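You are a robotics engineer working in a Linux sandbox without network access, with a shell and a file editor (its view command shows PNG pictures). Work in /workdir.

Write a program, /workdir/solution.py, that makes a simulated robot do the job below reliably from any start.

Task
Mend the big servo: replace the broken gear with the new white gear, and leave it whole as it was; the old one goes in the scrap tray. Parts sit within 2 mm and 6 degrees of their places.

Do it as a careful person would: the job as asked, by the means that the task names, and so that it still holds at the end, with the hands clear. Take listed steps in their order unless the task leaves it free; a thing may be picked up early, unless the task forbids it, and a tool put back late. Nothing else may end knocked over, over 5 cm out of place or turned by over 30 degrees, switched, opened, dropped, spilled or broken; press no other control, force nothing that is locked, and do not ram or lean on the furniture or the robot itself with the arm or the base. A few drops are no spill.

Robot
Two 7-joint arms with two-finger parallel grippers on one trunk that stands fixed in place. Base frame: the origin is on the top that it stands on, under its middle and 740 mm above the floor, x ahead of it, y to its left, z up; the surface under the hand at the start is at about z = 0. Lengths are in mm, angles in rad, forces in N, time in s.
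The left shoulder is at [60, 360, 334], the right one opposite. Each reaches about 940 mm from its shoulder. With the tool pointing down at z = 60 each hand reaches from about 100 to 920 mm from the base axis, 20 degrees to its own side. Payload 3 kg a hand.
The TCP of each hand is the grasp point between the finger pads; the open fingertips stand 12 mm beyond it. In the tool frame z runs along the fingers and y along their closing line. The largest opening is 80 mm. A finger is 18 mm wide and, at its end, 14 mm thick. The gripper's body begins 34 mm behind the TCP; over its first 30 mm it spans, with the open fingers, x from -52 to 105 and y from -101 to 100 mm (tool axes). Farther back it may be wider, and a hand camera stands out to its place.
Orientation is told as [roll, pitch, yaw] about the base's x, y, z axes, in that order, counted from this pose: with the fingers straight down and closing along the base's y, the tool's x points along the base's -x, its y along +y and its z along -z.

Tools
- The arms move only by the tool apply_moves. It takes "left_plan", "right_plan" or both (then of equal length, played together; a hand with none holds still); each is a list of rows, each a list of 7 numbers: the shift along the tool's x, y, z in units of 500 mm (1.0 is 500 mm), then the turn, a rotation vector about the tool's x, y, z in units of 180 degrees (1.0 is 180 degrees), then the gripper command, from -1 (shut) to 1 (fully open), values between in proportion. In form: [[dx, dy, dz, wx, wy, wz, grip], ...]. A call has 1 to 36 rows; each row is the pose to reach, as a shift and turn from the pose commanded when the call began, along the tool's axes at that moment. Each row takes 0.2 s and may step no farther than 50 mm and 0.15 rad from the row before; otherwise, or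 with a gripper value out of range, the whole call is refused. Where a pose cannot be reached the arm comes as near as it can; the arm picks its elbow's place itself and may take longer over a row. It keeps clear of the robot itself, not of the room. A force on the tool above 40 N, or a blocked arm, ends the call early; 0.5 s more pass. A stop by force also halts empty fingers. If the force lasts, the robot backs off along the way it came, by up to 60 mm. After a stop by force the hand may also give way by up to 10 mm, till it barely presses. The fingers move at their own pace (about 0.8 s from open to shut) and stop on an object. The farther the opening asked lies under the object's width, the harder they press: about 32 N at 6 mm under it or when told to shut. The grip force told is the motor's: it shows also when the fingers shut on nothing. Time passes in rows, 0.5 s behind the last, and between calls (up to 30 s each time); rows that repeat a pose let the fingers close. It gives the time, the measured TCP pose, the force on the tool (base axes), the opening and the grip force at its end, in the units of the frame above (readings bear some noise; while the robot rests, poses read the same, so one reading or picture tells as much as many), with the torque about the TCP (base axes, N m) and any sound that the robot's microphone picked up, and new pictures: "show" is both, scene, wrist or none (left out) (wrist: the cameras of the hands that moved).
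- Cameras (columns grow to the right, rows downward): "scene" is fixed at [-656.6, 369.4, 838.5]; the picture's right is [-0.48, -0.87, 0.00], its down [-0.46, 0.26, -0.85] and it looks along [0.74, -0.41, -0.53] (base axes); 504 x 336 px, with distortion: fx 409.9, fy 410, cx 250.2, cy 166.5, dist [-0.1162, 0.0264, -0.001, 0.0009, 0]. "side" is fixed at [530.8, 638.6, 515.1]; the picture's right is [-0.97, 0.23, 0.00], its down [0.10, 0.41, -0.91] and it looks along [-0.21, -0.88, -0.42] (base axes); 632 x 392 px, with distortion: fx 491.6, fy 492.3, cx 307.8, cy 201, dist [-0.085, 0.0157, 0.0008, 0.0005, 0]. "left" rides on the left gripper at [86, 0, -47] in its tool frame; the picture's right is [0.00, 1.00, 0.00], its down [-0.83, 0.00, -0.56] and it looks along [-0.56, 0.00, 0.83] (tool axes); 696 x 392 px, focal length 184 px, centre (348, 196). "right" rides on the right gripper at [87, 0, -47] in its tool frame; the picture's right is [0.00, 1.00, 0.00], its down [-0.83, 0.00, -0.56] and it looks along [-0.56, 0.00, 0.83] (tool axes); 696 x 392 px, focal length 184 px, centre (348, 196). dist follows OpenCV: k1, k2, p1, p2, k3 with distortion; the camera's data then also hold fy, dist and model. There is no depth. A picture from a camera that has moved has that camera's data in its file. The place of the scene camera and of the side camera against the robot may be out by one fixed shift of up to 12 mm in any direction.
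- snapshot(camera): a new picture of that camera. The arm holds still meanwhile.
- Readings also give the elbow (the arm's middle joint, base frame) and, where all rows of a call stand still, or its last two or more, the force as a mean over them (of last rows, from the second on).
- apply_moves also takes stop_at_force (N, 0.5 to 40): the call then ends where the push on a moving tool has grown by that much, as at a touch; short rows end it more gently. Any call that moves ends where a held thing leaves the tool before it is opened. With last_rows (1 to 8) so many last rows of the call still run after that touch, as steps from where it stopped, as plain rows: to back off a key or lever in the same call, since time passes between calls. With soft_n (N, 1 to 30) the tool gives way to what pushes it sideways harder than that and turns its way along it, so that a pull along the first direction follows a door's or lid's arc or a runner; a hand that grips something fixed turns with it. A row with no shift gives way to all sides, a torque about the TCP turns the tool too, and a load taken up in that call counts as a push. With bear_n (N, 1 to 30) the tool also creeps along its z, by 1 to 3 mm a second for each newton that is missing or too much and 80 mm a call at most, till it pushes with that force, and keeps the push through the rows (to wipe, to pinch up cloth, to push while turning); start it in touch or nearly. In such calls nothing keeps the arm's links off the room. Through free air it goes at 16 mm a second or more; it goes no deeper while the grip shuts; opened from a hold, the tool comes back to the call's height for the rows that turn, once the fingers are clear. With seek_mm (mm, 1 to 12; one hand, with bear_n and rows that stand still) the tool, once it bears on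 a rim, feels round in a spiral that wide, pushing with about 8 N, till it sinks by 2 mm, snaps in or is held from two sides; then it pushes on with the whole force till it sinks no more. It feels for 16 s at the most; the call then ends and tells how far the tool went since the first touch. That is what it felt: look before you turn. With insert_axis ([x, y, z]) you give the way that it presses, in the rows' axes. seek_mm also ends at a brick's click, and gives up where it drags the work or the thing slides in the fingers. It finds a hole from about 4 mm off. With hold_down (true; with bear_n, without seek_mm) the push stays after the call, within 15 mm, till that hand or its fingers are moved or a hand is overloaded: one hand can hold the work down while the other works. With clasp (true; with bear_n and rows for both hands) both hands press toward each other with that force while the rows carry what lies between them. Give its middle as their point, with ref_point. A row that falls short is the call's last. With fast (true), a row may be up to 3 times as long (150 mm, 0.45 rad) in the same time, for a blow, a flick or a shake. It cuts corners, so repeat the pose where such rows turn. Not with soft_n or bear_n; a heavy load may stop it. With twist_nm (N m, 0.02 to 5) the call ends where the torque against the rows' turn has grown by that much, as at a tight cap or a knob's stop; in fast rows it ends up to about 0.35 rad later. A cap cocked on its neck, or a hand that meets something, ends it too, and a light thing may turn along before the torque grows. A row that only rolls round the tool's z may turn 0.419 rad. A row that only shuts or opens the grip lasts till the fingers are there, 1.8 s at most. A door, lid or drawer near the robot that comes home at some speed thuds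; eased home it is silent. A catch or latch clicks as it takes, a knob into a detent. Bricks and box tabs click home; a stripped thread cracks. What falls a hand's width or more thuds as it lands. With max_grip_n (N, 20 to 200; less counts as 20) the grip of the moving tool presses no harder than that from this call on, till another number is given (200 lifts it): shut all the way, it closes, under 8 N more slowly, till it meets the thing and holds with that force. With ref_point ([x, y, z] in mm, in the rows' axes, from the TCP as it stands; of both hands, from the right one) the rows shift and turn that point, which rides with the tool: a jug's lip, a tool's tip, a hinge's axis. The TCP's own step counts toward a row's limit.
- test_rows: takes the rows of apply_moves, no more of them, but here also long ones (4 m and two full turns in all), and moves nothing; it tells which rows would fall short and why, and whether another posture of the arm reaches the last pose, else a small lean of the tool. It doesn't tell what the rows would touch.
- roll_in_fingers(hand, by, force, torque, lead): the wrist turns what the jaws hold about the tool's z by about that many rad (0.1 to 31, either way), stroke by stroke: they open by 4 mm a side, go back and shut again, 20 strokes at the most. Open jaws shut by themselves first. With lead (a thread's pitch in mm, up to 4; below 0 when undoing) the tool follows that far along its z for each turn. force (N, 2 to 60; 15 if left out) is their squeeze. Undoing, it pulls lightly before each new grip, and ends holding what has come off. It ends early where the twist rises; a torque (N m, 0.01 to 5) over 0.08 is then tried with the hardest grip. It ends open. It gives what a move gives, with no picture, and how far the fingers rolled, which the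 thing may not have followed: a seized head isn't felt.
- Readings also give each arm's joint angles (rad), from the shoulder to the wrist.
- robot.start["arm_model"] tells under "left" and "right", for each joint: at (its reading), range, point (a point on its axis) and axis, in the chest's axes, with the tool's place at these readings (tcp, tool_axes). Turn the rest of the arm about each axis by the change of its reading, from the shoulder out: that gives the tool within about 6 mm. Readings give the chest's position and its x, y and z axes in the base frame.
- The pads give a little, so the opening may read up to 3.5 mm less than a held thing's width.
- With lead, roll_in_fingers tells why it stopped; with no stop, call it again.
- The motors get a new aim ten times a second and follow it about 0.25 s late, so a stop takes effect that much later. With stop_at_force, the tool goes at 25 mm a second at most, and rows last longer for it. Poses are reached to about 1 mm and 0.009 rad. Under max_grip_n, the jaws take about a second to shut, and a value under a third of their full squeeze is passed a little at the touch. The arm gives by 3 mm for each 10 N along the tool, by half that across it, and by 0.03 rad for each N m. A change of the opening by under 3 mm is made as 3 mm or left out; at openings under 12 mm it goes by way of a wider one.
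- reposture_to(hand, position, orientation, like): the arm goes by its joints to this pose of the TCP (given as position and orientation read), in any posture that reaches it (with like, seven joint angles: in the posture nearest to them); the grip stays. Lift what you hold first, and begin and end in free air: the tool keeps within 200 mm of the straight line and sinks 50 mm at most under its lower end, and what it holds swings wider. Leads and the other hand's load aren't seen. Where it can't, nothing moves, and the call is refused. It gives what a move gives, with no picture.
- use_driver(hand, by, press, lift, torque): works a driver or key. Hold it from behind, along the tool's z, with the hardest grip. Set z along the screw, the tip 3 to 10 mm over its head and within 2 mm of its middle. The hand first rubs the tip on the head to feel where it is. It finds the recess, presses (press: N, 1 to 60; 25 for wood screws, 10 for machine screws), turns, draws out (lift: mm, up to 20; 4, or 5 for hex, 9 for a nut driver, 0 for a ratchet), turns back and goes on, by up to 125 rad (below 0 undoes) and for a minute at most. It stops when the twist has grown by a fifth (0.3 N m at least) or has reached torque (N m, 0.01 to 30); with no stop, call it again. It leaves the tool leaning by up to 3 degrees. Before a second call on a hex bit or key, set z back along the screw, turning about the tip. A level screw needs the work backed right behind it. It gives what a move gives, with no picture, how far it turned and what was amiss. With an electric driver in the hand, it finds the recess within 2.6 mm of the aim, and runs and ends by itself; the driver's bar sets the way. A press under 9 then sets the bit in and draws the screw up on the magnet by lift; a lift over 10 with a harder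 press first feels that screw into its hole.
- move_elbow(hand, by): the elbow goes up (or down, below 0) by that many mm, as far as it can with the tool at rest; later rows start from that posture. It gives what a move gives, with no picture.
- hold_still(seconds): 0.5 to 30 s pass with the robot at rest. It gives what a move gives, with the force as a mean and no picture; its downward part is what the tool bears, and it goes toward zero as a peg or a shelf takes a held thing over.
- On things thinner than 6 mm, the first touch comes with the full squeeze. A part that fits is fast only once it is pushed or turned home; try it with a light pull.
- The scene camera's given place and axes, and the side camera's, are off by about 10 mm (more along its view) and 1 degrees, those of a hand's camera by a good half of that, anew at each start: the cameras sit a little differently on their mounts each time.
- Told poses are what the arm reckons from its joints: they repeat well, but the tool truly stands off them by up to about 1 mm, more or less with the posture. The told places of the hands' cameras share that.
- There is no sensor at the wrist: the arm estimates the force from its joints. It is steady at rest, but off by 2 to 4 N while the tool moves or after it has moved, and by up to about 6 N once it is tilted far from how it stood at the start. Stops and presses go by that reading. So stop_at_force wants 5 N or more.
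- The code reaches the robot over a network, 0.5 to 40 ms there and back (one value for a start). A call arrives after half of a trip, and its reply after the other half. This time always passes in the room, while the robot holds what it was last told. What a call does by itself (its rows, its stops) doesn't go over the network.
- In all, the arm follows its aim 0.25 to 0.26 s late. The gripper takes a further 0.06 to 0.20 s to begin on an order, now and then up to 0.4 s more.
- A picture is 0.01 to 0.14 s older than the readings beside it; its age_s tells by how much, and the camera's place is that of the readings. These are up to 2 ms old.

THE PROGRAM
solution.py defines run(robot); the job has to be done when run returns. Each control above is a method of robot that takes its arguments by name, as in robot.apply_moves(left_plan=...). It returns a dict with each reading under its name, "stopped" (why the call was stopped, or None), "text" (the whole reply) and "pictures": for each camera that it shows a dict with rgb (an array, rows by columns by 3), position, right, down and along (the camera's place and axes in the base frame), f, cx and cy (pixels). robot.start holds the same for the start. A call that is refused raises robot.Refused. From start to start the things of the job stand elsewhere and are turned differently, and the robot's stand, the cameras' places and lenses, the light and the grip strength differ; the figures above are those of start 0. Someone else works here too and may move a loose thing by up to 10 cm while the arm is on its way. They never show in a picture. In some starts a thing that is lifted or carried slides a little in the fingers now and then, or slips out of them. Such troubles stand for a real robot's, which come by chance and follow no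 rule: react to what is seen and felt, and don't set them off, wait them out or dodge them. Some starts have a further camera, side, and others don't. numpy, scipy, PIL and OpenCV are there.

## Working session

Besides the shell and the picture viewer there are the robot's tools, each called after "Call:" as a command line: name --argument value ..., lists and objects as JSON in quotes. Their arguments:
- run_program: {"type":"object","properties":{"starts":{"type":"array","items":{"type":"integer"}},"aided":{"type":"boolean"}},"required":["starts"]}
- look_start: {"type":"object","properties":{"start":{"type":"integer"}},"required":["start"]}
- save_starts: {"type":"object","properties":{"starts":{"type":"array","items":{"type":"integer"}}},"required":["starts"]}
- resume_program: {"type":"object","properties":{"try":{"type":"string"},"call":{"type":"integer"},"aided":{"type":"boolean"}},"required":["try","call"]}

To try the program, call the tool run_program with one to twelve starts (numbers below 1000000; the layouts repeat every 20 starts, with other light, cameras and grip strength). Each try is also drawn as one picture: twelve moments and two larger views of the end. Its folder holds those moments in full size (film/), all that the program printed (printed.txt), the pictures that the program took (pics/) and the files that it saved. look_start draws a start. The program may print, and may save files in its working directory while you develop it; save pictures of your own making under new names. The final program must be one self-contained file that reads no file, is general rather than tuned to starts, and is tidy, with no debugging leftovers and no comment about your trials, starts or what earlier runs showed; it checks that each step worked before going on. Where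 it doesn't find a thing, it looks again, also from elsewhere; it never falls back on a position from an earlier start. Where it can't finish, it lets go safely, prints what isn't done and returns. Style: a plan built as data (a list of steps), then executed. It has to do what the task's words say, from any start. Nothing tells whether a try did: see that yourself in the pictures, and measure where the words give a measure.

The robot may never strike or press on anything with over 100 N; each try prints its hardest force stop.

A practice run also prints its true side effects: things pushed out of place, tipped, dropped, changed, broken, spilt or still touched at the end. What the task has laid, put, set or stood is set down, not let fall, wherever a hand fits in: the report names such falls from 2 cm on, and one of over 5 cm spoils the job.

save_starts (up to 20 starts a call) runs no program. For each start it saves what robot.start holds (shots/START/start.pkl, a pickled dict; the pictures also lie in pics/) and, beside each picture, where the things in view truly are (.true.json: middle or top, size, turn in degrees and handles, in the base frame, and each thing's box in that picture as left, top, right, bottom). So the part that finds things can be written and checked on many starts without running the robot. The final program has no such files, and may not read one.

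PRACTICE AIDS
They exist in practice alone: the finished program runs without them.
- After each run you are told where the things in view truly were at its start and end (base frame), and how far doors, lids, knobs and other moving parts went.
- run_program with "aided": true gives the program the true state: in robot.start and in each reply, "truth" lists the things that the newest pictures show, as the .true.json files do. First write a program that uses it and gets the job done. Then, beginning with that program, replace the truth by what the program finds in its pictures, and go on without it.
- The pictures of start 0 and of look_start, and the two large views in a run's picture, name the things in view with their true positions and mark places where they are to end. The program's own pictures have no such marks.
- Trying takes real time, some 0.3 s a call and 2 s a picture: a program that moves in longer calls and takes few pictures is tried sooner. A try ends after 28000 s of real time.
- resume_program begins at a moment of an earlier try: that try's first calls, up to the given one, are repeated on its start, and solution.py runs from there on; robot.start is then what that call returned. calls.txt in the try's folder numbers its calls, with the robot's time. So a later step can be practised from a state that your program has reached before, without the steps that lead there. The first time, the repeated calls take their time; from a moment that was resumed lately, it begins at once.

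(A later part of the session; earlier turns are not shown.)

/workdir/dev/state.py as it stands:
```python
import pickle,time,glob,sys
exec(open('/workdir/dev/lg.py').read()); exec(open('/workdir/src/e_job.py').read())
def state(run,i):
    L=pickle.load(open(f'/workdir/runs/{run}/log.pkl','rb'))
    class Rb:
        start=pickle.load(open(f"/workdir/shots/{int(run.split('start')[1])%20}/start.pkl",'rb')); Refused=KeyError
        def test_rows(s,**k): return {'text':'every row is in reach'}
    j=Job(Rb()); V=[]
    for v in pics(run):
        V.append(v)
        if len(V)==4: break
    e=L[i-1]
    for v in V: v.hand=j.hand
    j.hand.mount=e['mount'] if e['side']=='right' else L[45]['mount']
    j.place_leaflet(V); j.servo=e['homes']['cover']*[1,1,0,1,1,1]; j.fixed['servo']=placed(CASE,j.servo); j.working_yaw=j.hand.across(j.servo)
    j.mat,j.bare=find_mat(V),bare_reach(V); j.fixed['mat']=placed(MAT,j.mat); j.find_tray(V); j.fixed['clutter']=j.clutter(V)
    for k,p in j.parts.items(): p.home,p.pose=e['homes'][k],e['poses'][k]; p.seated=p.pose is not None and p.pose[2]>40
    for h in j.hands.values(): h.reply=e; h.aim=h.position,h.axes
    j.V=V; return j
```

View /workdir/dev/v_419.png

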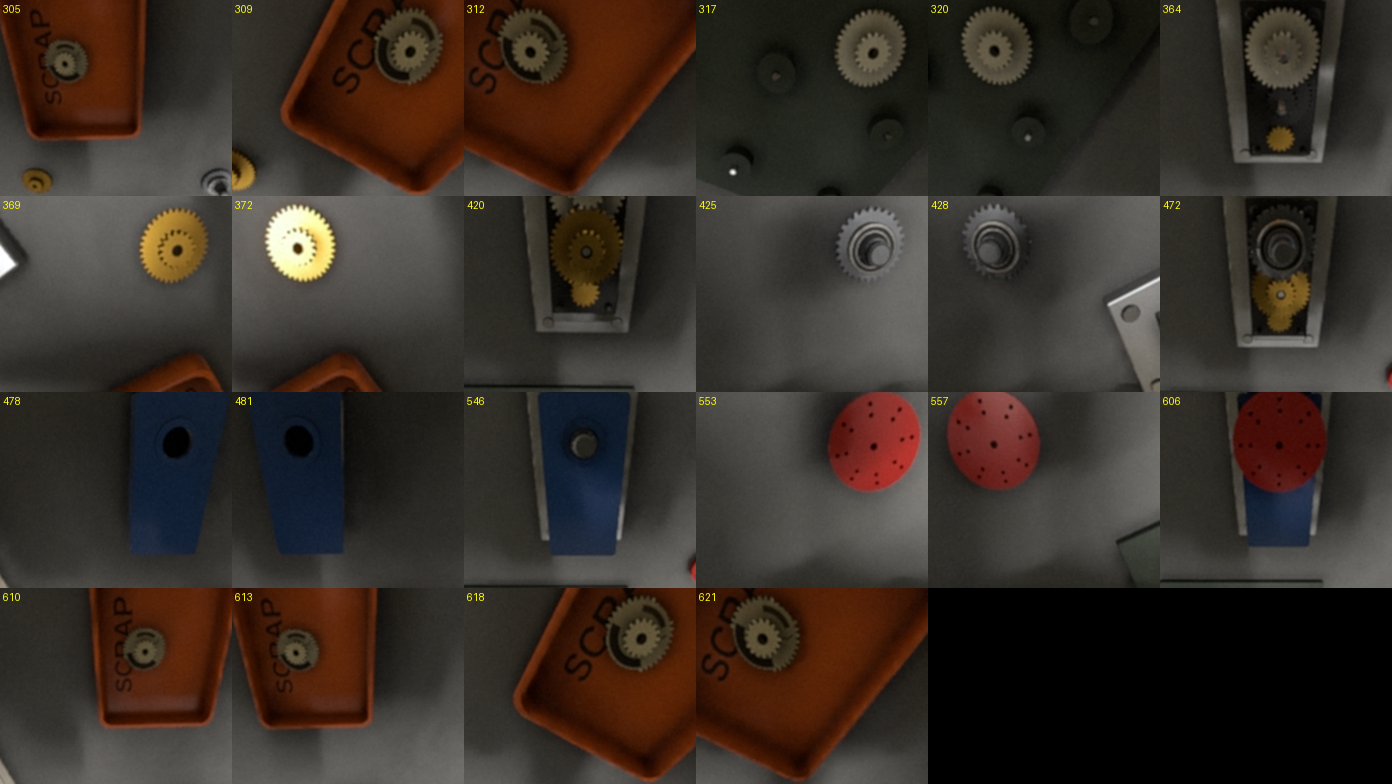

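View /workdir/dev/v_ends.png

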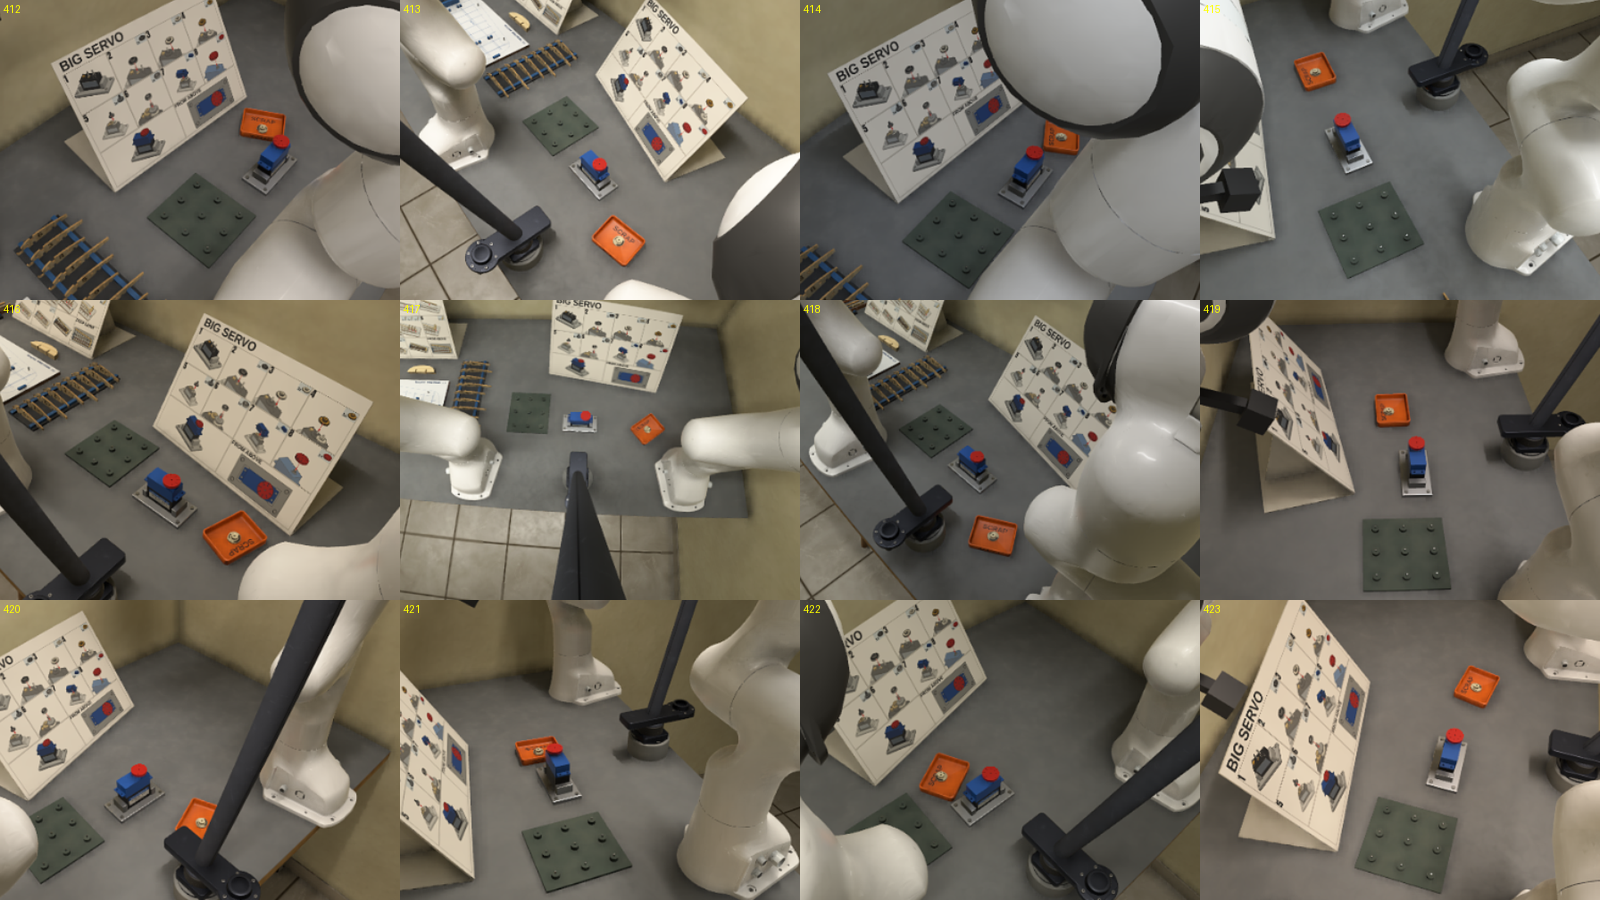

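Call:
run_program --starts '[424,425,426,427,428,429,430,431,432,433,434,435]'

```text
start 424: the program ran to its end; ended at 579 s after 566 calls; force stops 0; side effects: none; picture: runs/068_start424/film.png
truly, at the start (base frame, mm): white gear middle [265.0, 225.0, 11.0], turned -60.0 degrees; gear cover middle [253.0, 50.0, 63.0], turned -90.0 degrees; servo disc middle [253.0, 33.0, 84.0], turned -90.0 degrees; scrap tray top [314.0, -121.0, 4.0], turned -91.0 degrees; servo leaflet middle [544.0, 106.0, 133.0], turned -105.0 degrees; number three rib middle [454.0, 476.0, 18.0], turned -180.0 degrees; number six rib middle [487.0, 483.0, 18.0], turned -180.0 degrees; number eight rib middle [421.0, 487.0, 18.0], turned -180.0 degrees; number one rib middle [388.0, 472.0, 18.0], turned -180.0 degrees; number five rib middle [355.0, 481.0, 18.0], turned -180.0 degrees; scrap tray middle [314.0, -121.0, 10.0], turned -91.0 degrees; number two rib middle [289.0, 474.0, 18.0], turned -180.0 degrees; number seven rib middle [256.0, 485.0, 18.0], turned -180.0 degrees; number four rib middle [223.0, 478.0, 18.0], turned -180.0 degrees
truly, at the end (base frame, mm): white gear middle [253.0, 33.0, 58.0], turned 1.0 degrees; gear cover middle [253.0, 50.0, 63.0], turned -90.0 degrees; servo disc middle [253.0, 33.0, 84.0], turned -89.0 degrees; broken gear middle [322.0, -121.0, 9.0], turned -177.0 degrees; scrap tray top [314.0, -121.0, 4.0], turned -91.0 degrees; servo leaflet middle [544.0, 106.0, 133.0], turned -105.0 degrees
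The servo is mended.

start 425: the program ran to its end; ended at 559 s after 550 calls; force stops 0; side effects: none; picture: runs/068_start425/film.png
truly, at the start (base frame, mm): white gear middle [228.0, 162.0, 11.0], turned -97.0 degrees; gear cover middle [253.0, 0.0, 63.0], turned -90.0 degrees; servo disc middle [253.0, -17.0, 84.0], turned -90.0 degrees; scrap tray top [173.0, -208.0, 4.0], turned -80.0 degrees; servo leaflet middle [531.0, -56.0, 133.0], turned -104.0 degrees
truly, at the end (base frame, mm): white gear middle [253.0, -17.0, 58.0], turned -97.0 degrees; gear cover middle [253.0, 0.0, 63.0], turned -90.0 degrees; servo disc middle [253.0, -17.0, 84.0], turned -90.0 degrees; broken gear middle [179.0, -207.0, 9.0], turned -171.0 degrees; scrap tray top [173.0, -208.0, 4.0], turned -80.0 degrees; number six rib middle [487.0, 433.0, 18.0], turned -180.0 degrees
The servo is mended.

start 426: the program ran to its end; ended at 520 s after 548 calls; force stops 0; side effects: none; picture: runs/068_start426/film.png
truly, at the start (base frame, mm): white gear middle [257.0, 199.0, 11.0], turned -99.0 degrees; gear cover middle [253.0, 50.0, 63.0], turned -90.0 degrees; servo disc middle [253.0, 33.0, 84.0], turned -90.0 degrees; scrap tray top [273.0, -93.0, 4.0], turned -106.0 degrees; servo leaflet middle [518.0, -78.0, 133.0], turned -71.0 degrees; number three rib middle [454.0, 476.0, 18.0], turned 180.0 degrees; number six rib middle [487.0, 483.0, 18.0], turned -180.0 degrees; number one rib middle [388.0, 471.0, 18.0], turned 180.0 degrees; number eight rib middle [421.0, 487.0, 18.0], turned -180.0 degrees; number five rib middle [355.0, 480.0, 18.0], turned -180.0 degrees; number nine rib middle [322.0, 489.0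, 18.0], turned -180.0 degrees; number two rib middle [289.0, 474.0, 18.0], turned -180.0 degrees; number seven rib middle [256.0, 485.0, 18.0], turned -180.0 degrees
truly, at the end (base frame, mm): white gear middle [253.0, 33.0, 58.0], turned -31.0 degrees; gear cover middle [253.0, 50.0, 63.0], turned -90.0 degrees; servo disc middle [253.0, 33.0, 84.0], turned -90.0 degrees; broken gear middle [273.0, -93.0, 9.0], turned -46.0 degrees; scrap tray top [273.0, -93.0, 4.0], turned -106.0 degrees
The servo is mended.

start 427: the program ran to its end; ended at 648 s after 650 calls; force stops 0; side effects: none; picture: runs/068_start427/film.png
truly, at the start (base frame, mm): white gear middle [232.0, 224.0, 15.0], turned -97.0 degrees; gear cover middle [253.0, 50.0, 63.0], turned -90.0 degrees; servo disc middle [253.0, 33.0, 84.0], turned -90.0 degrees; scrap tray top [289.0, -88.0, 4.0], turned 107.0 degrees; servo leaflet middle [527.0, -9.0, 133.0], turned -87.0 degrees; scrap tray middle [289.0, -88.0, 10.0], turned 107.0 degrees; number six rib middle [487.0, 483.0, 18.0], turned -180.0 degrees; number three rib middle [454.0, 476.0, 18.0], turned 180.0 degrees; number eight rib middle [421.0, 487.0, 18.0], turned -180.0 degrees; number one rib middle [388.0, 471.0, 18.0], turned 180.0 degrees; number five rib middle [355.0, 480.0, 18.0], turned -180.0 degrees; number nine rib middle [322.0, 489.0, 18.0], turned -180.0 degrees
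truly, at the end (base frame, mm): white gear middle [253.0, 33.0, 58.0], turned -100.0 degrees; gear cover middle [253.0, 50.0, 63.0], turned -90.0 degrees; servo disc middle [253.0, 33.0, 84.0], turned -90.0 degrees; broken gear middle [279.0, -90.0, 9.0], turned 2.0 degrees; scrap tray top [289.0, -88.0, 4.0], turned 107.0 degrees
The servo is mended.

start 428: the program ran to its end; ended at 550 s after 590 calls; force stops 0; side effects: none; picture: runs/068_start428/film.png
truly, at the start (base frame, mm): white gear middle [217.0, 238.0, 15.0], turned -92.0 degrees; gear cover middle [253.0, 50.0, 63.0], turned -90.0 degrees; servo disc middle [253.0, 33.0, 84.0], turned -90.0 degrees; scrap tray top [268.0, -113.0, 4.0], turned -163.0 degrees; servo leaflet middle [556.0, -49.0, 133.0], turned -87.0 degrees; number six rib middle [487.0, 483.0, 18.0], turned -180.0 degrees; number three rib middle [454.0, 476.0, 18.0], turned 180.0 degrees; number eight rib middle [421.0, 487.0, 18.0], turned -180.0 degrees; number one rib middle [388.0, 471.0, 18.0], turned 180.0 degrees; number five rib middle [355.0, 480.0, 18.0], turned -180.0 degrees; number nine rib middle [322.0, 489.0, 18.0], turned -180.0 degrees; scrap tray middle [268.0, -113.0, 10.0], turned -163.0 degrees; number two rib middle [289.0, 474.0, 18.0], turned -180.0 degrees
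truly, at the end (base frame, mm): white gear middle [253.0, 33.0, 58.0], turned -79.0 degrees; gear cover middle [253.0, 50.0, 63.0], turned -90.0 degrees; servo disc middle [253.0, 33.0, 84.0], turned -90.0 degrees; broken gear middle [268.0, -114.0, 9.0], turned -74.0 degrees; scrap tray top [268.0, -113.0, 4.0], turned -163.0 degrees
The servo is mended.

start 429: the program ran to its end; ended at 717 s after 710 calls; force stops 0; side effects: none; picture: runs/068_start429/film.png
truly, at the start (base frame, mm): white gear middle [255.0, 143.0, 15.0], turned -65.0 degrees; gear cover middle [203.0, 0.0, 63.0], turned -90.0 degrees; servo disc middle [203.0, -17.0, 84.0], turned -90.0 degrees; scrap tray top [148.0, -212.0, 4.0], turned -78.0 degrees; servo leaflet middle [460.0, -32.0, 133.0], turned -96.0 degrees; scrap tray middle [148.0, -212.0, 10.0], turned -78.0 degrees
truly, at the end (base frame, mm): white gear middle [203.0, -17.0, 58.0], turned -65.0 degrees; gear cover middle [203.0, 0.0, 63.0], turned -90.0 degrees; servo disc middle [315.0, -10.0, 5.0], turned 178.0 degrees; broken gear middle [148.0, -212.0, 9.0], turned -138.0 degrees; scrap tray top [148.0, -212.0, 4.0], turned -78.0 degrees
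setback: no hand gets at the disc
setback: no hand gets at the disc
setback: no hand gets at the disc
setback: no hand gets at the disc
setback: no hand gets at the disc
setback: no hand gets at the disc
Stopped: too many setbacks. Not done: put the disc back; see that the broken gear is still in the tray; clear the hands

start 430: the program ran to its end; ended at 546 s after 559 calls; force stops 0; side effects: none; picture: runs/068_start430/film.png
truly, at the start (base frame, mm): white gear middle [183.0, 217.0, 11.0], turned -105.0 degrees; gear cover middle [203.0, 50.0, 63.0], turned -90.0 degrees; servo disc middle [203.0, 33.0, 84.0], turned -90.0 degrees; scrap tray top [310.0, -43.0, 4.0], turned -68.0 degrees; servo leaflet middle [507.0, -69.0, 133.0], turned -96.0 degrees; number three rib middle [404.0, 476.0, 18.0], turned 180.0 degrees; number six rib middle [437.0, 483.0, 18.0], turned -180.0 degrees; number eight rib middle [371.0, 487.0, 18.0], turned -180.0 degrees; number one rib middle [338.0, 471.0, 18.0], turned 180.0 degrees; number five rib middle [305.0, 480.0, 18.0], turned -180.0 degrees; number nine rib middle [272.0, 489.0, 18.0], turned -180.0 degrees; scrap tray middle [310.0, -43.0, 10.0], turned -68.0 degrees; number two rib middle [239.0, 474.0, 18.0], turned -180.0 degrees
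truly, at the end (base frame, mm): white gear middle [203.0, 33.0, 58.0], turned -105.0 degrees; gear cover middle [203.0, 50.0, 63.0], turned -90.0 degrees; servo disc middle [203.0, 33.0, 84.0], turned -90.0 degrees; broken gear middle [318.0, -40.0, 9.0], turned -161.0 degrees; scrap tray top [310.0, -43.0, 4.0], turned -68.0 degrees
The servo is mended.

start 431: the program ran to its end; ended at 552 s after 568 calls; force stops 0; side effects: none; picture: runs/068_start431/film.png
truly, at the start (base frame, mm): white gear middle [254.0, 210.0, 11.0], turned -113.0 degrees; gear cover middle [253.0, 50.0, 63.0], turned -90.0 degrees; servo disc middle [253.0, 33.0, 84.0], turned -90.0 degrees; scrap tray top [317.0, -134.0, 4.0], turned -78.0 degrees; servo leaflet middle [519.0, -68.0, 133.0], turned -101.0 degrees; number six rib middle [487.0, 483.0, 18.0], turned -180.0 degrees; number three rib middle [454.0, 476.0, 18.0], turned 180.0 degrees; number eight rib middle [421.0, 487.0, 18.0], turned -180.0 degrees; scrap tray middle [317.0, -134.0, 10.0], turned -78.0 degrees
truly, at the end (base frame, mm): white gear middle [253.0, 33.0, 58.0], turned -106.0 degrees; gear cover middle [253.0, 50.0, 63.0], turned -90.0 degrees; servo disc middle [253.0, 33.0, 84.0], turned -90.0 degrees; broken gear middle [318.0, -134.0, 9.0], turned -164.0 degrees; scrap tray top [317.0, -134.0, 4.0], turned -78.0 degrees
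The servo is mended.

start 432: the program ran to its end; ended at 607 s after 609 calls; force stops 0; side effects: none; picture: runs/068_start432/film.png
truly, at the start (base frame, mm): white gear middle [304.0, 239.0, 15.0], turned -84.0 degrees; gear cover middle [253.0, 50.0, 63.0], turned -90.0 degrees; servo disc middle [253.0, 33.0, 84.0], turned -90.0 degrees; scrap tray top [337.0, -43.0, 4.0], turned -151.0 degrees; servo leaflet middle [537.0, 100.0, 133.0], turned -95.0 degrees; number three rib middle [454.0, 476.0, 18.0], turned -180.0 degrees; number six rib middle [487.0, 483.0, 18.0], turned -180.0 degrees; number one rib middle [388.0, 472.0, 18.0], turned -180.0 degrees; number eight rib middle [421.0, 487.0, 18.0], turned -180.0 degrees; scrap tray middle [337.0, -43.0, 10.0], turned -151.0 degrees; number five rib middle [355.0, 481.0, 18.0], turned -180.0 degrees; number nine rib middle [322.0, 490.0, 18.0], turned -180.0 degrees; number two rib middle [289.0, 474.0, 18.0], turned -180.0 degrees; number seven rib middle [256.0, 485.0, 18.0], turned -180.0 degrees; number four rib middle [223.0, 478.0, 18.0], turned -180.0 degrees
truly, at the end (base frame, mm): white gear middle [253.0, 33.0, 58.0], turned -83.0 degrees; gear cover middle [253.0, 50.0, 63.0], turned -90.0 degrees; servo disc middle [253.0, 33.0, 84.0], turned -90.0 degrees; broken gear middle [334.0, -37.0, 9.0], turned -48.0 degrees; scrap tray top [337.0, -43.0, 4.0], turned -151.0 degrees
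The servo is mended.

start 433: the program ran to its end; ended at 634 s after 632 calls; force stops 0; side effects: none; picture: runs/068_start433/film.png
truly, at the start (base frame, mm): white gear middle [233.0, 222.0, 15.0], turned -77.0 degrees; gear cover middle [253.0, 50.0, 63.0], turned -90.0 degrees; servo disc middle [253.0, 33.0, 84.0], turned -90.0 degrees; servo leaflet middle [534.0, 105.0, 133.0], turned -105.0 degrees; number six rib middle [487.0, 483.0, 18.0], turned -180.0 degrees; number three rib middle [454.0, 476.0, 18.0], turned 180.0 degrees; number eight rib middle [421.0, 487.0, 18.0], turned -180.0 degrees; number one rib middle [388.0, 471.0, 18.0], turned 180.0 degrees; number five rib middle [355.0, 480.0, 18.0], turned -180.0 degrees; number nine rib middle [322.0, 489.0, 18.0], turned -180.0 degrees; number two rib middle [289.0, 474.0, 18.0], turned -180.0 degrees; number seven rib middle [256.0, 485.0, 18.0], turned -180.0 degrees
truly, at the end (base frame, mm): white gear middle [253.0, 33.0, 58.0], turned -79.0 degrees; gear cover middle [253.0, 50.0, 63.0], turned -90.0 degrees; servo disc middle [253.0, 33.0, 84.0], turned -90.0 degrees; broken gear middle [188.0, -120.0, 9.0], turned -171.0 degrees; scrap tray top [188.0, -119.0, 4.0], turned -80.0 degrees
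The servo is mended.

start 434: the program ran to its end; ended at 576 s after 570 calls; force stops 0; side effects: none; picture: runs/068_start434/film.png
truly, at the start (base frame, mm): white gear middle [267.0, 232.0, 11.0], turned -102.0 degrees; gear cover middle [253.0, 50.0, 63.0], turned -90.0 degrees; servo disc middle [253.0, 33.0, 84.0], turned -90.0 degrees; scrap tray top [256.0, -114.0, 4.0], turned -64.0 degrees; servo leaflet middle [509.0, 36.0, 133.0], turned -96.0 degrees; number six rib middle [487.0, 483.0, 18.0], turned -180.0 degrees; number three rib middle [454.0, 476.0, 18.0], turned -180.0 degrees; number eight rib middle [421.0, 487.0, 18.0], turned -180.0 degrees; number one rib middle [388.0, 472.0, 18.0], turned -180.0 degrees; number five rib middle [355.0, 481.0, 18.0], turned -180.0 degrees; number nine rib middle [322.0, 490.0, 18.0], turned -180.0 degrees; number two rib middle [289.0, 474.0, 18.0], turned -180.0 degrees
truly, at the end (base frame, mm): white gear middle [253.0, 33.0, 58.0], turned -49.0 degrees; gear cover middle [253.0, 50.0, 63.0], turned -90.0 degrees; servo disc middle [253.0, 33.0, 84.0], turned -90.0 degrees; broken gear middle [256.0, -115.0, 9.0], turned 25.0 degrees; scrap tray top [256.0, -114.0, 4.0], turned -64.0 degrees
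The servo is mended.

start 435: the program ran to its end; ended at 614 s after 613 calls; force stops 0; side effects: none; picture: runs/068_start435/film.png
truly, at the start (base frame, mm): white gear middle [243.0, 225.0, 15.0], turned -57.0 degrees; gear cover middle [253.0, 50.0, 63.0], turned -90.0 degrees; servo disc middle [253.0, 33.0, 84.0], turned -90.0 degrees; scrap tray top [241.0, -187.0, 4.0], turned -91.0 degrees; servo leaflet middle [517.0, -39.0, 133.0], turned -101.0 degrees; number six rib middle [487.0, 483.0, 18.0], turned -180.0 degrees; number three rib middle [454.0, 476.0, 18.0], turned -180.0 degrees; number eight rib middle [421.0, 487.0, 18.0], turned -180.0 degrees; number one rib middle [388.0, 472.0, 18.0], turned -180.0 degrees
truly, at the end (base frame, mm): white gear middle [253.0, 33.0, 58.0], turned -61.0 degrees; gear cover middle [253.0, 50.0, 63.0], turned -90.0 degrees; servo disc middle [253.0, 33.0, 84.0], turned -90.0 degrees; broken gear middle [228.0, -160.0, 9.0], turned 176.0 degrees; scrap tray top [241.0, -187.0, 4.0], turned -91.0 degrees
The servo is mended.
```

View /workdir/runs/068_start429/film.png

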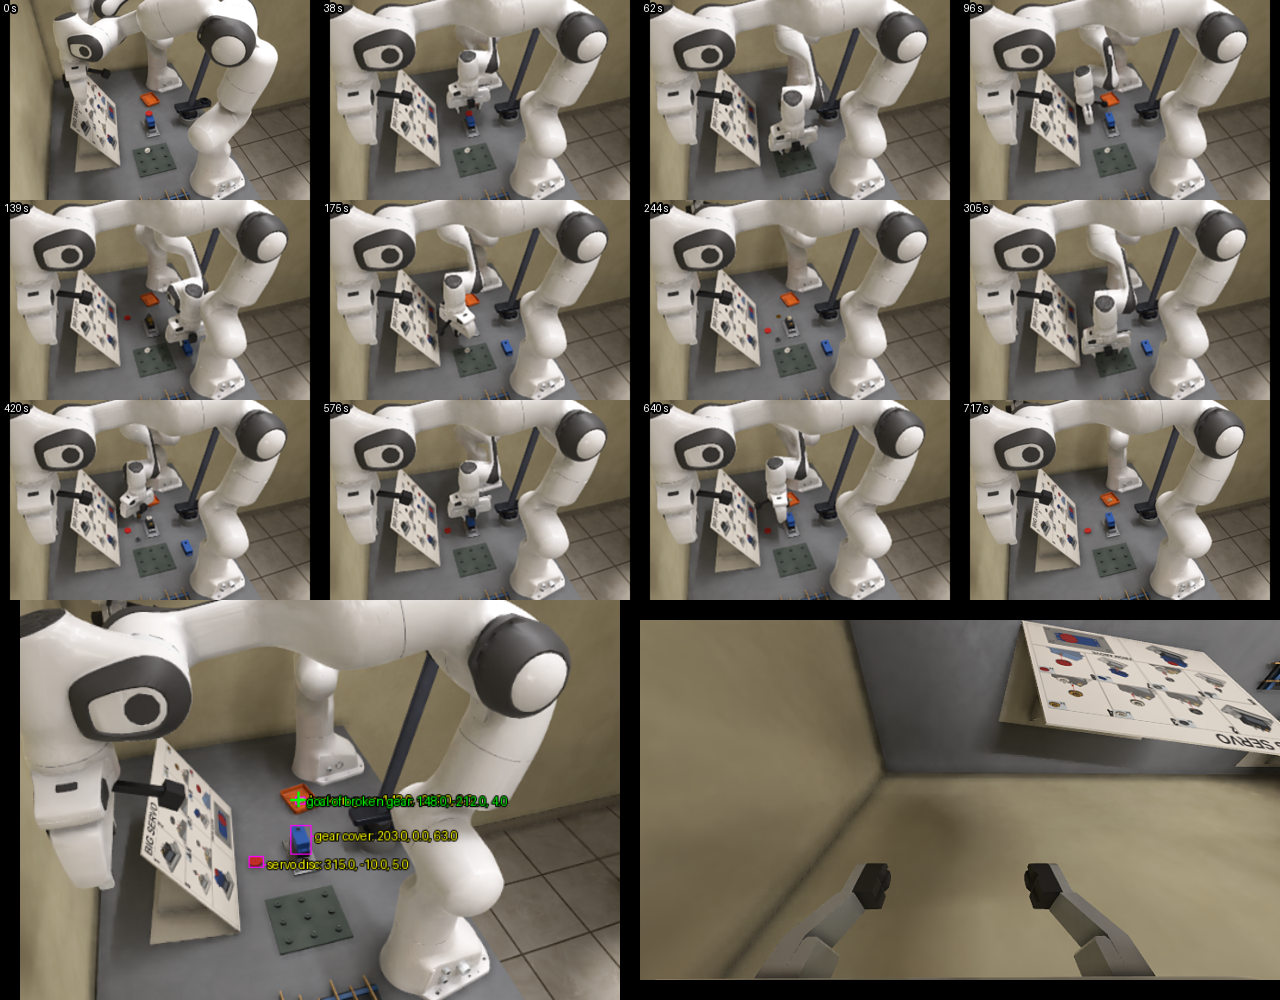

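```bash
cd /workdir; cat dev/calls.py; cat dev/hooks.py; ls dev | tr '\n' ' '; ls runs/068_start429/pics | grep png | tr '\n' ' '; tail -150 runs/068_start429/calls.txt | awk '{print $1,$2,$4}' | tr '\n' ';' | head -c 3500
```

```text
import pickle,sys,numpy as np
L=pickle.load(open(f'/workdir/runs/{sys.argv[1]}/log.pkl','rb'))
for i in range(int(sys.argv[2]),int(sys.argv[3])+1):
    e=L[i-1]; s=e['side']; print(i,s[0],e[s+'_position'],np.round(e[s+'_orientation'],2),'aim',e['aim'][0].round(1),'F',e[s+'_contact_force'],'w',e[s+'_gripper_width'],'/'.join(e['stack'][-4:]))


# ======== practice hooks ========
import pickle, sys, time, traceback, builtins
NAMES = {'disc': 'servo disc', 'cover': 'gear cover'}
LOG = []
STD = ('time:', 'left_', 'right_', 'chest', 'head pan', 'left joints allow', 'right joints allow', 'stops so far', 'hardest press')
OUT = []; KEY = []
def print(*a):
    OUT.append(f'[{len(LOG)}] ' + ' '.join(str(x) for x in a))
def key(*a):
    print(*a); KEY.append(OUT[-1])
class Rec:
    def __init__(s, robot):
        s._r = robot; s.start = robot.start; s.Refused = robot.Refused; s.truth = {}; s.job = None; s.note(robot.start); s.rel = None; s.seen = {}; s.lastheld = {}
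    def note(s, r):
        for t in r.get('truth') or []:
            if 'centre' in t: s.truth[t['name']] = t
    def __getattr__(s, name):
        def call(**kw):
            r = getattr(s._r, name)(**kw)
            if name == 'test_rows':
                if 'every row' not in r['text']: print('      test', len(list(kw.values())[0]), r['text'][r['text'].find('(row'):].split(';')[0])
                return r
            old = dict(s.truth); s.note(r); j = s.job; r0 = r
            side = kw.get('hand') or kw.get('camera') or ('left' if 'left_plan' in kw else 'right'); hand = j.hands[side]
            if name == 'snapshot': r = {**hand.reply, 'stopped': None, **r}
            e = {k: v for k, v in r.items() if k not in ('pictures', 'text')}
            f = sys._getframe(1); st = []
            while f and f.f_code.co_name != 'insist':
                if f.f_code.co_name[0] != '<': st.append(f.f_code.co_name)
                f = f.f_back
            load = j.hold.part.name if j.hold else None
            e.update(call=name, stack=st[::-1], load=load, side=side, mount=hand.mount.copy(), aim=hand.aim,
                     poses={k: None if p.pose is None else p.pose.copy() for k, p in j.parts.items()},
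                     homes={k: p.home for k, p in j.parts.items()}, hold=j.hold and (j.hold.offset, j.hold.axes))
            e['pictures'] = {k: {**p, 'rgb': cv2.imencode('.png', p['rgb'])[1]} for k, p in (r.get('pictures') or {}).items()}
            LOG.append(e)
            for l in r['text'].split('\n'):
                if l and not l.startswith(STD) and name not in ('snapshot', 'move_elbow') and not l.startswith('stopped in'): print('   >>', l[:150])
            if name == 'reposture_to' and 0: print('   elbow', r[side + '_elbow'], 'off', (np.array(r[side + '_joint angles']) - kw['like']).round(2), (np.array(r[side + '_position']) - kw['position']).round(1), 'dt %.1f' % (r['time'] - LOG[-2]['time']), 'dev %.1f' % max(np.linalg.norm(hand.arm.skeleton(hand.joints + t * (np.array(r[side + '_joint angles']) - hand.joints))[2][0] - kw['position']) for t in (.3, .5, .7)))
            if r.get('stopped'): print('   STOP', r['stopped'].split(';')[0][-70:], r[side + '_position'], '/'.join(st[::-1]))
            held = NAMES.get(load, load)
            now = {t['name'] for t in r.get('truth') or []}
            for k, t in s.truth.items():
                if k in old and k != held and s.seen.get(k, 0) > s.lastheld.get(k, -1) and not (k == 'ball bearing' and held == 'output gear'):
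                    d = np.array(t['centre']) - old[k]['centre']
                    if np.abs(d).max() > 2 or abs(t['tilt'] - old[k]['tilt']) > 3: print('   MOVED', k, old[k]['centre'], '->', t['centre'], 'tilt', t['tilt'], 'tcp', r[side + '_position'], '/'.join(st[::-1]))
            for k in now: s.seen[k] = len(LOG)
            if held: s.lastheld[held] = len(LOG)
            if held == 'output gear': s.lastheld['ball bearing'] = len(LOG)
            if 'turn_over' in st: s.rel = None
            elif held in now:
                R = Rotation.from_euler('xyz', r[side + '_orientation']).as_matrix() @ TOOL_DOWN
                rel = np.r_[(np.array(s.truth[held]['centre']) - r[side + '_position']) @ R, s.truth[held]['tilt'] / 3]
                if s.rel is None: s.rel = rel
                if np.abs(rel - s.rel).max() > 1.6:
                    print('   SLID', held, s.rel.round(1), '->', rel.round(1), 'tilt', s.truth[held]['tilt'], 'tcp', r[side + '_position'], 'w', r[side + '_gripper_width'], '/'.join(st[::-1])); s.rel = rel
            elif held is None: s.rel = None
            return r0
        return call
_run, _init = run, Job.__init__
def init(self, robot):
    robot.job = self; self.rec = robot; _init(self, robot)
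Job.__init__ = init
def fmt(p): return None if p is None else '(%.1f %.1f %.1f | %.0f %.0f %.1f)' % (*p[:3], *np.degrees(p[3:]))
def wrapm(owner, name, after):
    f = getattr(owner, name) if owner else globals()[name]
    def g(*a, **k):
        r = f(*a, **k); after(r, *a); return r
    g.__code__ = g.__code__.replace(co_name='<w>')
    if owner: setattr(owner, name, g)
    else: globals()[name] = g
def tr(job, part):
    t = job.rec.truth.get(NAMES.get(part.name, part.name))
    if not t: return ''
    c = np.array(t['centre'][:2]) + (17 * np.array([math.cos(math.radians(t['yaw'])), math.sin(math.radians(t['yaw']))]) if part.boxy else 0)
    return 'true (%.0f %.0f %.0f | %d %.0f)' % (*c, t['foot_top_z'][0], t['tilt'], t['yaw'])
wrapm(Job, 'inspect', lambda r, j, p, g, *a: print('  inspect', p.name, r, fmt(p.pose) if r else 'guess ' + fmt(g), tr(j, p)))
wrapm(Job, 'search', lambda r, j, p, reach, sw: (not r or reach > 200) and print('  >> Search', p.name, reach, r))
wrapm(Job, 'learn_mount', lambda r, j, v: print('  mount', j.hand.mount.round(3), fmt(j.servo), fmt(j.parts['disc'].home)))
wrapm(Job, 'take', lambda r, j, p, *a: print('  took', p.name, j.hand.side, 'w', j.hand.width, j.hold.offset.round(1)))
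wrapm(Job, 'let_go', lambda r, j, p: print('  let go', fmt(p)))
wrapm(Job, 'find_tray', lambda r, j, v: print('  tray', r, len(v), fmt(j.tray)))
wrapm(Job, 'sits', lambda r, j, p: print('  sits', p.name, r, tr(j, p)))
wrapm(Hand, 'lower', lambda r, h, z: r and print('  lower left %.1f' % r, h.position, h.force))
wrapm(View, 'find_mark', lambda r, v, m, w, n, reach: reach == 6 and print('  mark', (r[0] - n).round(1), round(r[1], 2)))
_insist = insist
def insist(job, step, arguments):
    print(step.__name__, *arguments)
    try: return _insist(job, step, arguments)
    except Trouble: raise
    except Exception: print('Error', traceback.format_exc()[-900:]); raise
def run(robot):
    rec = Rec(robot); t0 = time.process_time()
    try: _run(rec)
    except Exception: print(traceback.format_exc()[-900:])
    pickle.dump(LOG, open('log.pkl', 'wb'))
    open('out.txt', 'w').write('\n'.join(OUT) + '\n')
    builtins.print('calls', len(LOG), 'cpu %.0f' % (time.process_time() - t0), 'setbacks', sum('setback:' in l for l in OUT), '|', OUT[-1][:110])
build.sh calls.py cock.py cr.py drops.py e.sh e1.py e10.py e11.py e12.py e2.py e3.py e4.py e5.py e6.py e7.py e8.py e9.py ed.py ev.sh f.sh flip.py force.py g.sh hooks.py kin.py lg.py lib.py lose.py mont.py pm.py q1.py q10.py q11.py q12.py q13.py q14.py q15.py q16.py q17.py q18.py q19.py q2.py q20.py q21.py q22.py q23.py q24.py q25.py q26.py q27.py q28.py q29.py q3.py q30.py q31.py q32.py q33.py q34.py q4.py q40.py q41.py q42.py q43.py q44.py q45.py q46.py q47.py q48.py q5.py q50.py q51.py q52.py q53.py q54.py q55.py q6.py q7.py q8.py q9.py s1.py second.py sim.py slide.py state.py t1.py t10.py t2.py t3.py t4.py t5.py t6.py t7.py t8.py t9.py tele.sh tl.py topple.py truthloc.py v1.py v_419.png v_ends.png 000_left.png 000_right.png 000_scene.png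 000_side.png 013_right.png 016_right.png 024_right.png 028_right.png 032_right.png 037_right.png 041_right.png 045_right.png 050_right.png 054_right.png 058_right.png 063_right.png 067_right.png 072_right.png 076_right.png 080_right.png 085_right.png 088_right.png 093_right.png 097_right.png 100_right.png 142_right.png 145_right.png 185_right.png 189_right.png 229_right.png 232_right.png 271_right.png 274_right.png 278_right.png 281_right.png 331_right.png 334_right.png 338_right.png 341_right.png 347_right.png 350_right.png 392_right.png 395_right.png 441_right.png 445_right.png 448_right.png 493_right.png 497_right.png 500_right.png 548_right.png 553_right.png 556_right.png 627_right.png 631_right.png 634_right.png 638_right.png 642_right.png 645_right.png 649_right.png 652_right.png 670_right.png 673_right.png 689_right.png 693_right.png 709_right.png 712_right.png 729_right.png 732_right.png 748_right.png 751_right.png 561 565.0 apply_moves;562 566.0 apply_moves;563 566.7 apply_moves;564 567.8 apply_moves;565 568.9 apply_moves;566 570.0 apply_moves;567 571.2 apply_moves;568 572.3 apply_moves;569 573.4 apply_moves;570 574.5 apply_moves;571 575.7 apply_moves;572 576.8 apply_moves;573 578.1 apply_moves;574 579.2 apply_moves;575 580.8 apply_moves;576 580.8 test_rows;577 580.8 test_rows;578 582.3 apply_moves;579 582.3 snapshot;580 582.4 test_rows;581 582.4 test_rows;582 584.5 apply_moves;583 584.5 snapshot;584 584.6 test_rows;585 586.1 apply_moves;586 586.1 snapshot;587 586.3 test_rows;588 586.4 test_rows;589 587.7 apply_moves;590 587.7 snapshot;591 588.4 test_rows;592 588.4 test_rows;593 591.1 apply_moves;594 591.1 snapshot;595 591.1 test_rows;596 592.5 apply_moves;597 592.5 snapshot;598 592.8 test_rows;599 592.8 test_rows;600 594.3 apply_moves;601 594.3 snapshot;602 594.3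 test_rows;603 595.9 apply_moves;604 595.9 snapshot;605 596.2 test_rows;606 600.0 apply_moves;607 602.5 apply_moves;608 602.5 test_rows;609 603.6 apply_moves;610 604.0 test_rows;611 605.1 apply_moves;612 606.8 apply_moves;613 608.4 apply_moves;614 609.3 reposture_to;615 609.3 test_rows;616 610.5 apply_moves;617 610.6 test_rows;618 610.7 test_rows;619 614.4 apply_moves;620 617.0 apply_moves;621 617.0 snapshot;622 617.0 test_rows;623 618.5 apply_moves;624 618.5 snapshot;625 618.9 test_rows;626 622.7 apply_moves;627 625.2 apply_moves;628 625.2 test_rows;629 626.4 apply_moves;630 626.7 test_rows;631 627.8 apply_moves;632 629.4 apply_moves;633 630.9 apply_moves;634 630.9 test_rows;635 632.0 apply_moves;636 632.2 test_rows;637 632.3 test_rows;638 636.0 apply_moves;639 638.5 apply_moves;640 638.5 snapshot;641 638.6 test_rows;642 640.1 apply_moves;643 640.1 snapshot;644 640.5 test_rows;645 644.2 apply_moves;646 646.8 apply_moves;647 646.8 test_rows;648 647.9 apply_moves;649 648.2 test_rows;650 649.4 apply_moves;651 651.3 apply_moves;652 652.8 apply_moves;653 652.9 test_rows;654 654.0 apply_moves;655 654.1 test_rows;656 654.2 test_rows;657 657.9 apply_moves;658 660.5 apply_moves;659 660.5 snapshot;660 660.5 test_rows;661 662.0 apply_moves;662 662.0 snapshot;663 662.5 test_rows;664 666.2 apply_moves;665 668.7 apply_moves;666 668.7 test_rows;667 669.9 apply_moves;668 670.2 test_rows;669 671.3 apply_moves;670 672.9 apply_moves;671 674.4 apply_moves;672 674.4 test_rows;673 675.5 apply_moves;674 675.7 test_rows;675 675.8 test_rows;676 679.5 apply_moves;677 682.0 apply_moves;678 682.1 snapshot;679 682.1 test_rows;680 683.6 apply_moves;681 683.6 snapshot;682 684.0 test_rows;683 687.7 apply_moves;684 690.2 apply_moves;685 690.3 test_rows;686 691.4 apply_moves;687 691.7 test_rows;688 692.8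 apply_moves;689 694.2 apply_moves;690 695.7 apply_moves;691 695.7 test_rows;692 696.9 apply_moves;693 697.0 test_rows;694 697.1 test_rows;695 700.9 apply_moves;696 703.5 apply_moves;697 703.5 snapshot;698 703.5 test_rows;699 705.0 apply_moves;700 705.0 snapshot;701 705.4 test_rows;702 709.1 apply_moves;703 711.7 apply_moves;704 711.7 test_rows;705 712.8 apply_moves;706 713.1 test_rows;707 714.2 apply_moves;708 716.0 apply_moves;709 716.0 test_rows;710 717.2 apply_moves;
```

```bash
cd /workdir && cat dev/tele.sh; for f in $(grep -o 'dev/[a-z0-9]*\.py' dev/tele.sh | sort -u); do echo "== $f"; cat $f; done; echo; cat dev/lib.py | head -60
```

```text
export OMP_NUM_THREADS=1 OPENBLAS_NUM_THREADS=1; cd /workdir
python3 dev/q18.py "range(0,20,2)" 12 a > v/ta.txt 2>&1 &
python3 dev/q18.py "range(1,20,2)" 12 b > v/tb.txt 2>&1; wait; cat v/ta.txt v/tb.txt | grep -v "^    \[\]"; python3 dev/q19.py
== dev/q18.py
# offline study: parts moved by someone else
exec(open('dev/sim.py').read())
N=int(sys.argv[2]); out=[]
for lay in eval(sys.argv[1]):
    j=setup(lay); rnd=random.Random(lay)
    print(lay,{k[:3]:tuple(p.pose[:2].round().astype(int).tolist()) for k,p in j.parts.items()},flush=True)
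    for n in ('white gear','brass gear','output gear','cover','disc'):
        p=j.parts[n]; j.go((j.servo[:3]+130*UP,pointing(j.working_yaw))); s=snap(j); k=0; base=trial(j,p); restore(j,s)
        out.append((lay,n,p.pose,base,0))
        for _ in range(200):
            if k>=(N if n!='white gear' else 0): break
            a,d=rnd.uniform(0,6.283),rnd.uniform(30,100); pose=p.pose*[1,1,0,0,0,1]+level_pose(d*math.cos(a),d*math.sin(a),0,rnd.uniform(-.5,.5))
            P=placed(p.shape,pose); O=j.obstacles(but=p)
            onmat=within(P,j.mat,MAT_SIZE)
            if onmat.any() and not onmat.all(): continue
            if onmat.all(): pose[Z]=6
            if np.linalg.norm(P[::3,None,:2]-O[None,:,:2],axis=-1).min()<5 or within(pose[:3],j.tray,(100,80)) or pose[Y]>400 or pose[X]<-40: continue
            p.pose=pose; k+=1; r=trial(j,p); restore(j,s); out.append((lay,n,pose,r,1))
        p.pose,p.seated=p.home,True
    print('   ',[(n[:3],tuple(q[:2].round().astype(int).tolist()),r) for l,n,q,r,_ in out if l==lay and not r.endswith('ok')],flush=True)
    pickle.dump(out,open(f'v/tele{sys.argv[3]}.pkl','wb'))
== dev/q19.py
import pickle,collections
o=pickle.load(open('v/telea.pkl','rb'))+pickle.load(open('v/teleb.pkl','rb'))
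print('base',collections.Counter(r for l,n,q,r,t in o if not t))
for n in ('white gear','brass gear','output gear','cover','disc'):
    c=collections.Counter(r for l,m,q,r,t in o if t and m==n); print(n,sum(c.values()),dict(c))

import numpy as np, cv2, pickle, math
from scipy.spatial.transform import Rotation as Rot

R0 = np.diag([-1.0, 1.0, -1.0])
def ori(roll=0, pitch=0, yaw=0):
    return Rot.from_euler('xyz', [roll, pitch, yaw]).as_matrix() @ R0

STD = ('time:', 'left_', 'right_', 'chest', 'head pan', 'left joints allow', 'right joints allow', 'stops so far')
def extra(r):
    for l in r['text'].split('\n'):
        if l and not l.startswith(STD): print('   >>', l)
def things(r, skip=('rib', 'leaflet', 'tray')):
    for x in r.get('truth') or []:
        if not any(k in x['name'] for k in skip): print('    ', x['name'], x.get('centre'), x.get('size'), 'yaw', x.get('yaw'), 'tilt', x.get('tilt'), x.get('foot_top_z'))

class Arm:
    def __init__(s, robot, side):
        s.r, s.side = robot, side
        s.last = robot.start
        s.sync()
        s.grip = min(1.0, s.last[side + '_gripper_width'] / 40 - 1)
        s.n = 0
    def pos(s): return np.array(s.last[s.side + '_position'], float)
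    def rot(s): return ori(*s.last[s.side + '_orientation'])
    def force(s): return np.array(s.last[s.side + '_contact_force'], float)
    def width(s): return s.last[s.side + '_gripper_width']
    def sync(s):
        s.p, s.R = s.pos(), s.rot()
    def rows(s, p, R, grip, step, astep):
        d = s.R.T @ (p - s.p); w = Rot.from_matrix(s.R.T @ R).as_rotvec()
        n = max(1, math.ceil(np.linalg.norm(d) / step), math.ceil(np.linalg.norm(w) / astep))
        return d, w, n
    def go(s, p=None, R=None, width=None, step=40, astep=0.12, hold=0, **kw):
        p = s.p.copy() if p is None else np.array(p, float)
        R = s.R.copy() if R is None else R
        if width is not None: s.grip = float(np.clip(width / 40 - 1, -1, 1))
        while True:
            d, w, n = s.rows(p, R, s.grip, step, astep)
            k = min(n, 36 - hold)
            rows = [[*(d * i / n / 500), *(w * i / n / math.pi), s.grip] for i in range(1, k + 1)]
            if k == n: rows += [rows[-1]] * hold
            rows = [[float(x) for x in r] for r in rows]
            s.last = s.r.apply_moves(**{s.side + '_plan': rows}, **kw)
            extra(s.last)
            if s.last['stopped']:
                print('  STOPPED', s.last['stopped']); s.sync(); return s.last
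            s.p = s.p + s.R @ (d * k / n); s.R = s.R @ Rot.from_rotvec(w * k / n).as_matrix()
            if np.linalg.norm(s.p - s.pos()) > 13 and not ('bear_n' in kw or 'soft_n' in kw): raise RuntimeError('short ' + s.last['text'])
            if k == n: return s.last
    def show(s, tag=''):
        L = s.last; a = s.side
        print(tag, 't', L['time'], 'cmd', np.round(s.p, 1), 'pos', L[a + '_position'], 'ori', L[a + '_orientation'], 'F', L[a + '_contact_force'], 'T', L[a+'_torque'], 'w', L[a + '_gripper_width'], 'gf', L[a + '_grip_force'])
    def snap(s, name, cam=None):
        cam = cam or s.side
        r = s.r.snapshot(camera=cam)
        s.last = {**s.last, 'truth': r.get('truth')}
        pic = dict(r['pictures'][cam])
        pic['tcp'] = s.pos(); pic['R'] = s.rot(); pic['truth'] = r.get('truth'); pic['width'] = s.width(); pic['side']=s.side
        pickle.dump(pic, open(name + '.pkl', 'wb'))
```

```bash
cd /workdir && cat dev/sim.py; python3 dev/q19.py; nproc
```

```text
# offline study: parts moved by someone else
exec(open('dev/state.py').read())
import random
def fake(j):
    def put(h,aims):
        q=h.joints
        for q in h.arm.follow(h.arm.to_upright(q,h.aim)[-1],aims[::2]+aims[-1:],swivel=False): pass
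        h.aim=aims[-1]; h.reply={**h.reply,h.side+'_position':h.aim[0],h.side+'_orientation':Rotation.from_matrix(h.aim[1]@TOOL_DOWN).as_euler('xyz'),h.side+'_joint angles':q}
        return True
    for h in j.hands.values():
        h.travel=lambda aims,h=h: put(h,aims); h.look=lambda:1
    j.check_hold=lambda:None
def pick(j,p,c):
    j.go(c[1]); j.hand.opening=0; j.hold=Hold(p,c[0],j.hand); p.seated=False; j.hand.travel(j.hand.path(j.hand.aim,raised(c[1],40),25.))
def drop(j,aim):
    j.go(aim); j.hold.part.pose=j.hold.pose_at(aim)*[1,1,0,1,1,1]; j.hold=None; j.hand.opening=80; j.hand.travel(j.hand.path(j.hand.aim,raised(aim,35),25.))
def snap(j): return {k:(p.pose,p.seated) for k,p in j.parts.items()},{k:(h.aim,h.reply) for k,h in j.hands.items()},j.bare.copy()
def restore(j,s):
    for k,p in j.parts.items(): p.pose,p.seated=s[0][k]
    for k,h in j.hands.items(): h.aim,h.reply=s[1][k]; h.opening=80
    j.bare=s[2].copy(); j.hold=None; j.hand=j.hands['right']
def trial(j,p):
    tag=''
    for _ in range(4):
        j.use('right')
        if not (j.in_the_open(p.pose[:3])): return tag+'hidden'
        yaw=j.natural_yaw(p,p.pose)
        if not j.look_down(p.pose[:3]+p.marks[-1].height*UP,yaw,(95,120,150),(-.22,.22)): return tag+'noview'
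        for leans,side in itertools.product(((0,),LEANS),('right','left')):
            j.use(side); c=j.choose_grip(p,leans)
            if c: break
        else: return tag+'nogrip'
        pick(j,p,c)
        if side=='right' and not j.hold.makeshift and j.can_seat():
            aim=j.hold.aim_for(p.home)
            if p.boxy and not j.way(raised(aim,30),aim): return tag+'wrongway'
            return tag+'ok'
        tag+=side[0].upper()+('%+.1f'%j.hold.lean if len(leans)>1 else '')+(str(p.other_grips.index(c[0])+1) if c[0] in p.other_grips else ''); j.shun(p.pose)
        try: drop(j,j.free_spot())
        except Trouble: return tag+'nospot'
    return tag+'loop'
runs={}
for d in sorted(glob.glob('runs/02[4567]_start*')): runs[int(d.split('start')[1])%20]=d[5:]

def setup(lay,upto=None):
    import os
    L=pickle.load(open(f'runs/{runs[lay]}/log.pkl','rb')); i=next(i for i,e in enumerate(L) if e['stack'][0]=='take_off')
    j=state(runs[lay],i); fake(j)
    for n in ('disc','cover','output gear','brass gear'):
        p=j.parts[n]; pick(j,p,j.choose_grip(p,(0,))); drop(j,j.free_spot())
    j.parts['broken gear'].pose=level_pose(*j.tray[:2],4); j.parts['broken gear'].seated=False
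    for n in ('white gear','brass gear','output gear','cover','disc') if upto else ():
        if n==upto: break
        p=j.parts[n]; p.pose,p.seated=p.home,True
    j.go((j.servo[:3]+130*UP,pointing(j.working_yaw)))
    return j
base Counter({'ok': 100})
white gear 0 {}
brass gear 240 {'ok': 183, 'L-0.3ok': 2, 'R-0.2ok': 8, 'R-0.3ok': 8, 'Lok': 24, 'LLok': 6, 'L+0.7ok': 2, 'R+0.7ok': 3, 'R+0.4ok': 2, 'R+0.5ok': 1, 'L+0.5Lok': 1}
output gear 240 {'ok': 211, 'Lok': 12, 'R+0.4ok': 3, 'R-0.2ok': 6, 'R-0.3ok': 7, 'R-0.2Lok': 1}
cover 240 {'ok': 145, 'Lok': 24, 'R3ok': 30, 'R2ok': 26, 'R1ok': 4, 'R+0.73ok': 6, 'wrongway': 1, 'R-0.3ok': 1, 'R-0.22ok': 2, 'R+0.53ok': 1}
disc 240 {'ok': 206, 'R+0.7ok': 6, 'R-0.2ok': 9, 'L+0.7ok': 1, 'Lok': 11, 'R+0.4ok': 2, 'R-0.3ok': 2, 'L-0.3ok': 1, 'R+0.5ok': 2}
2
```

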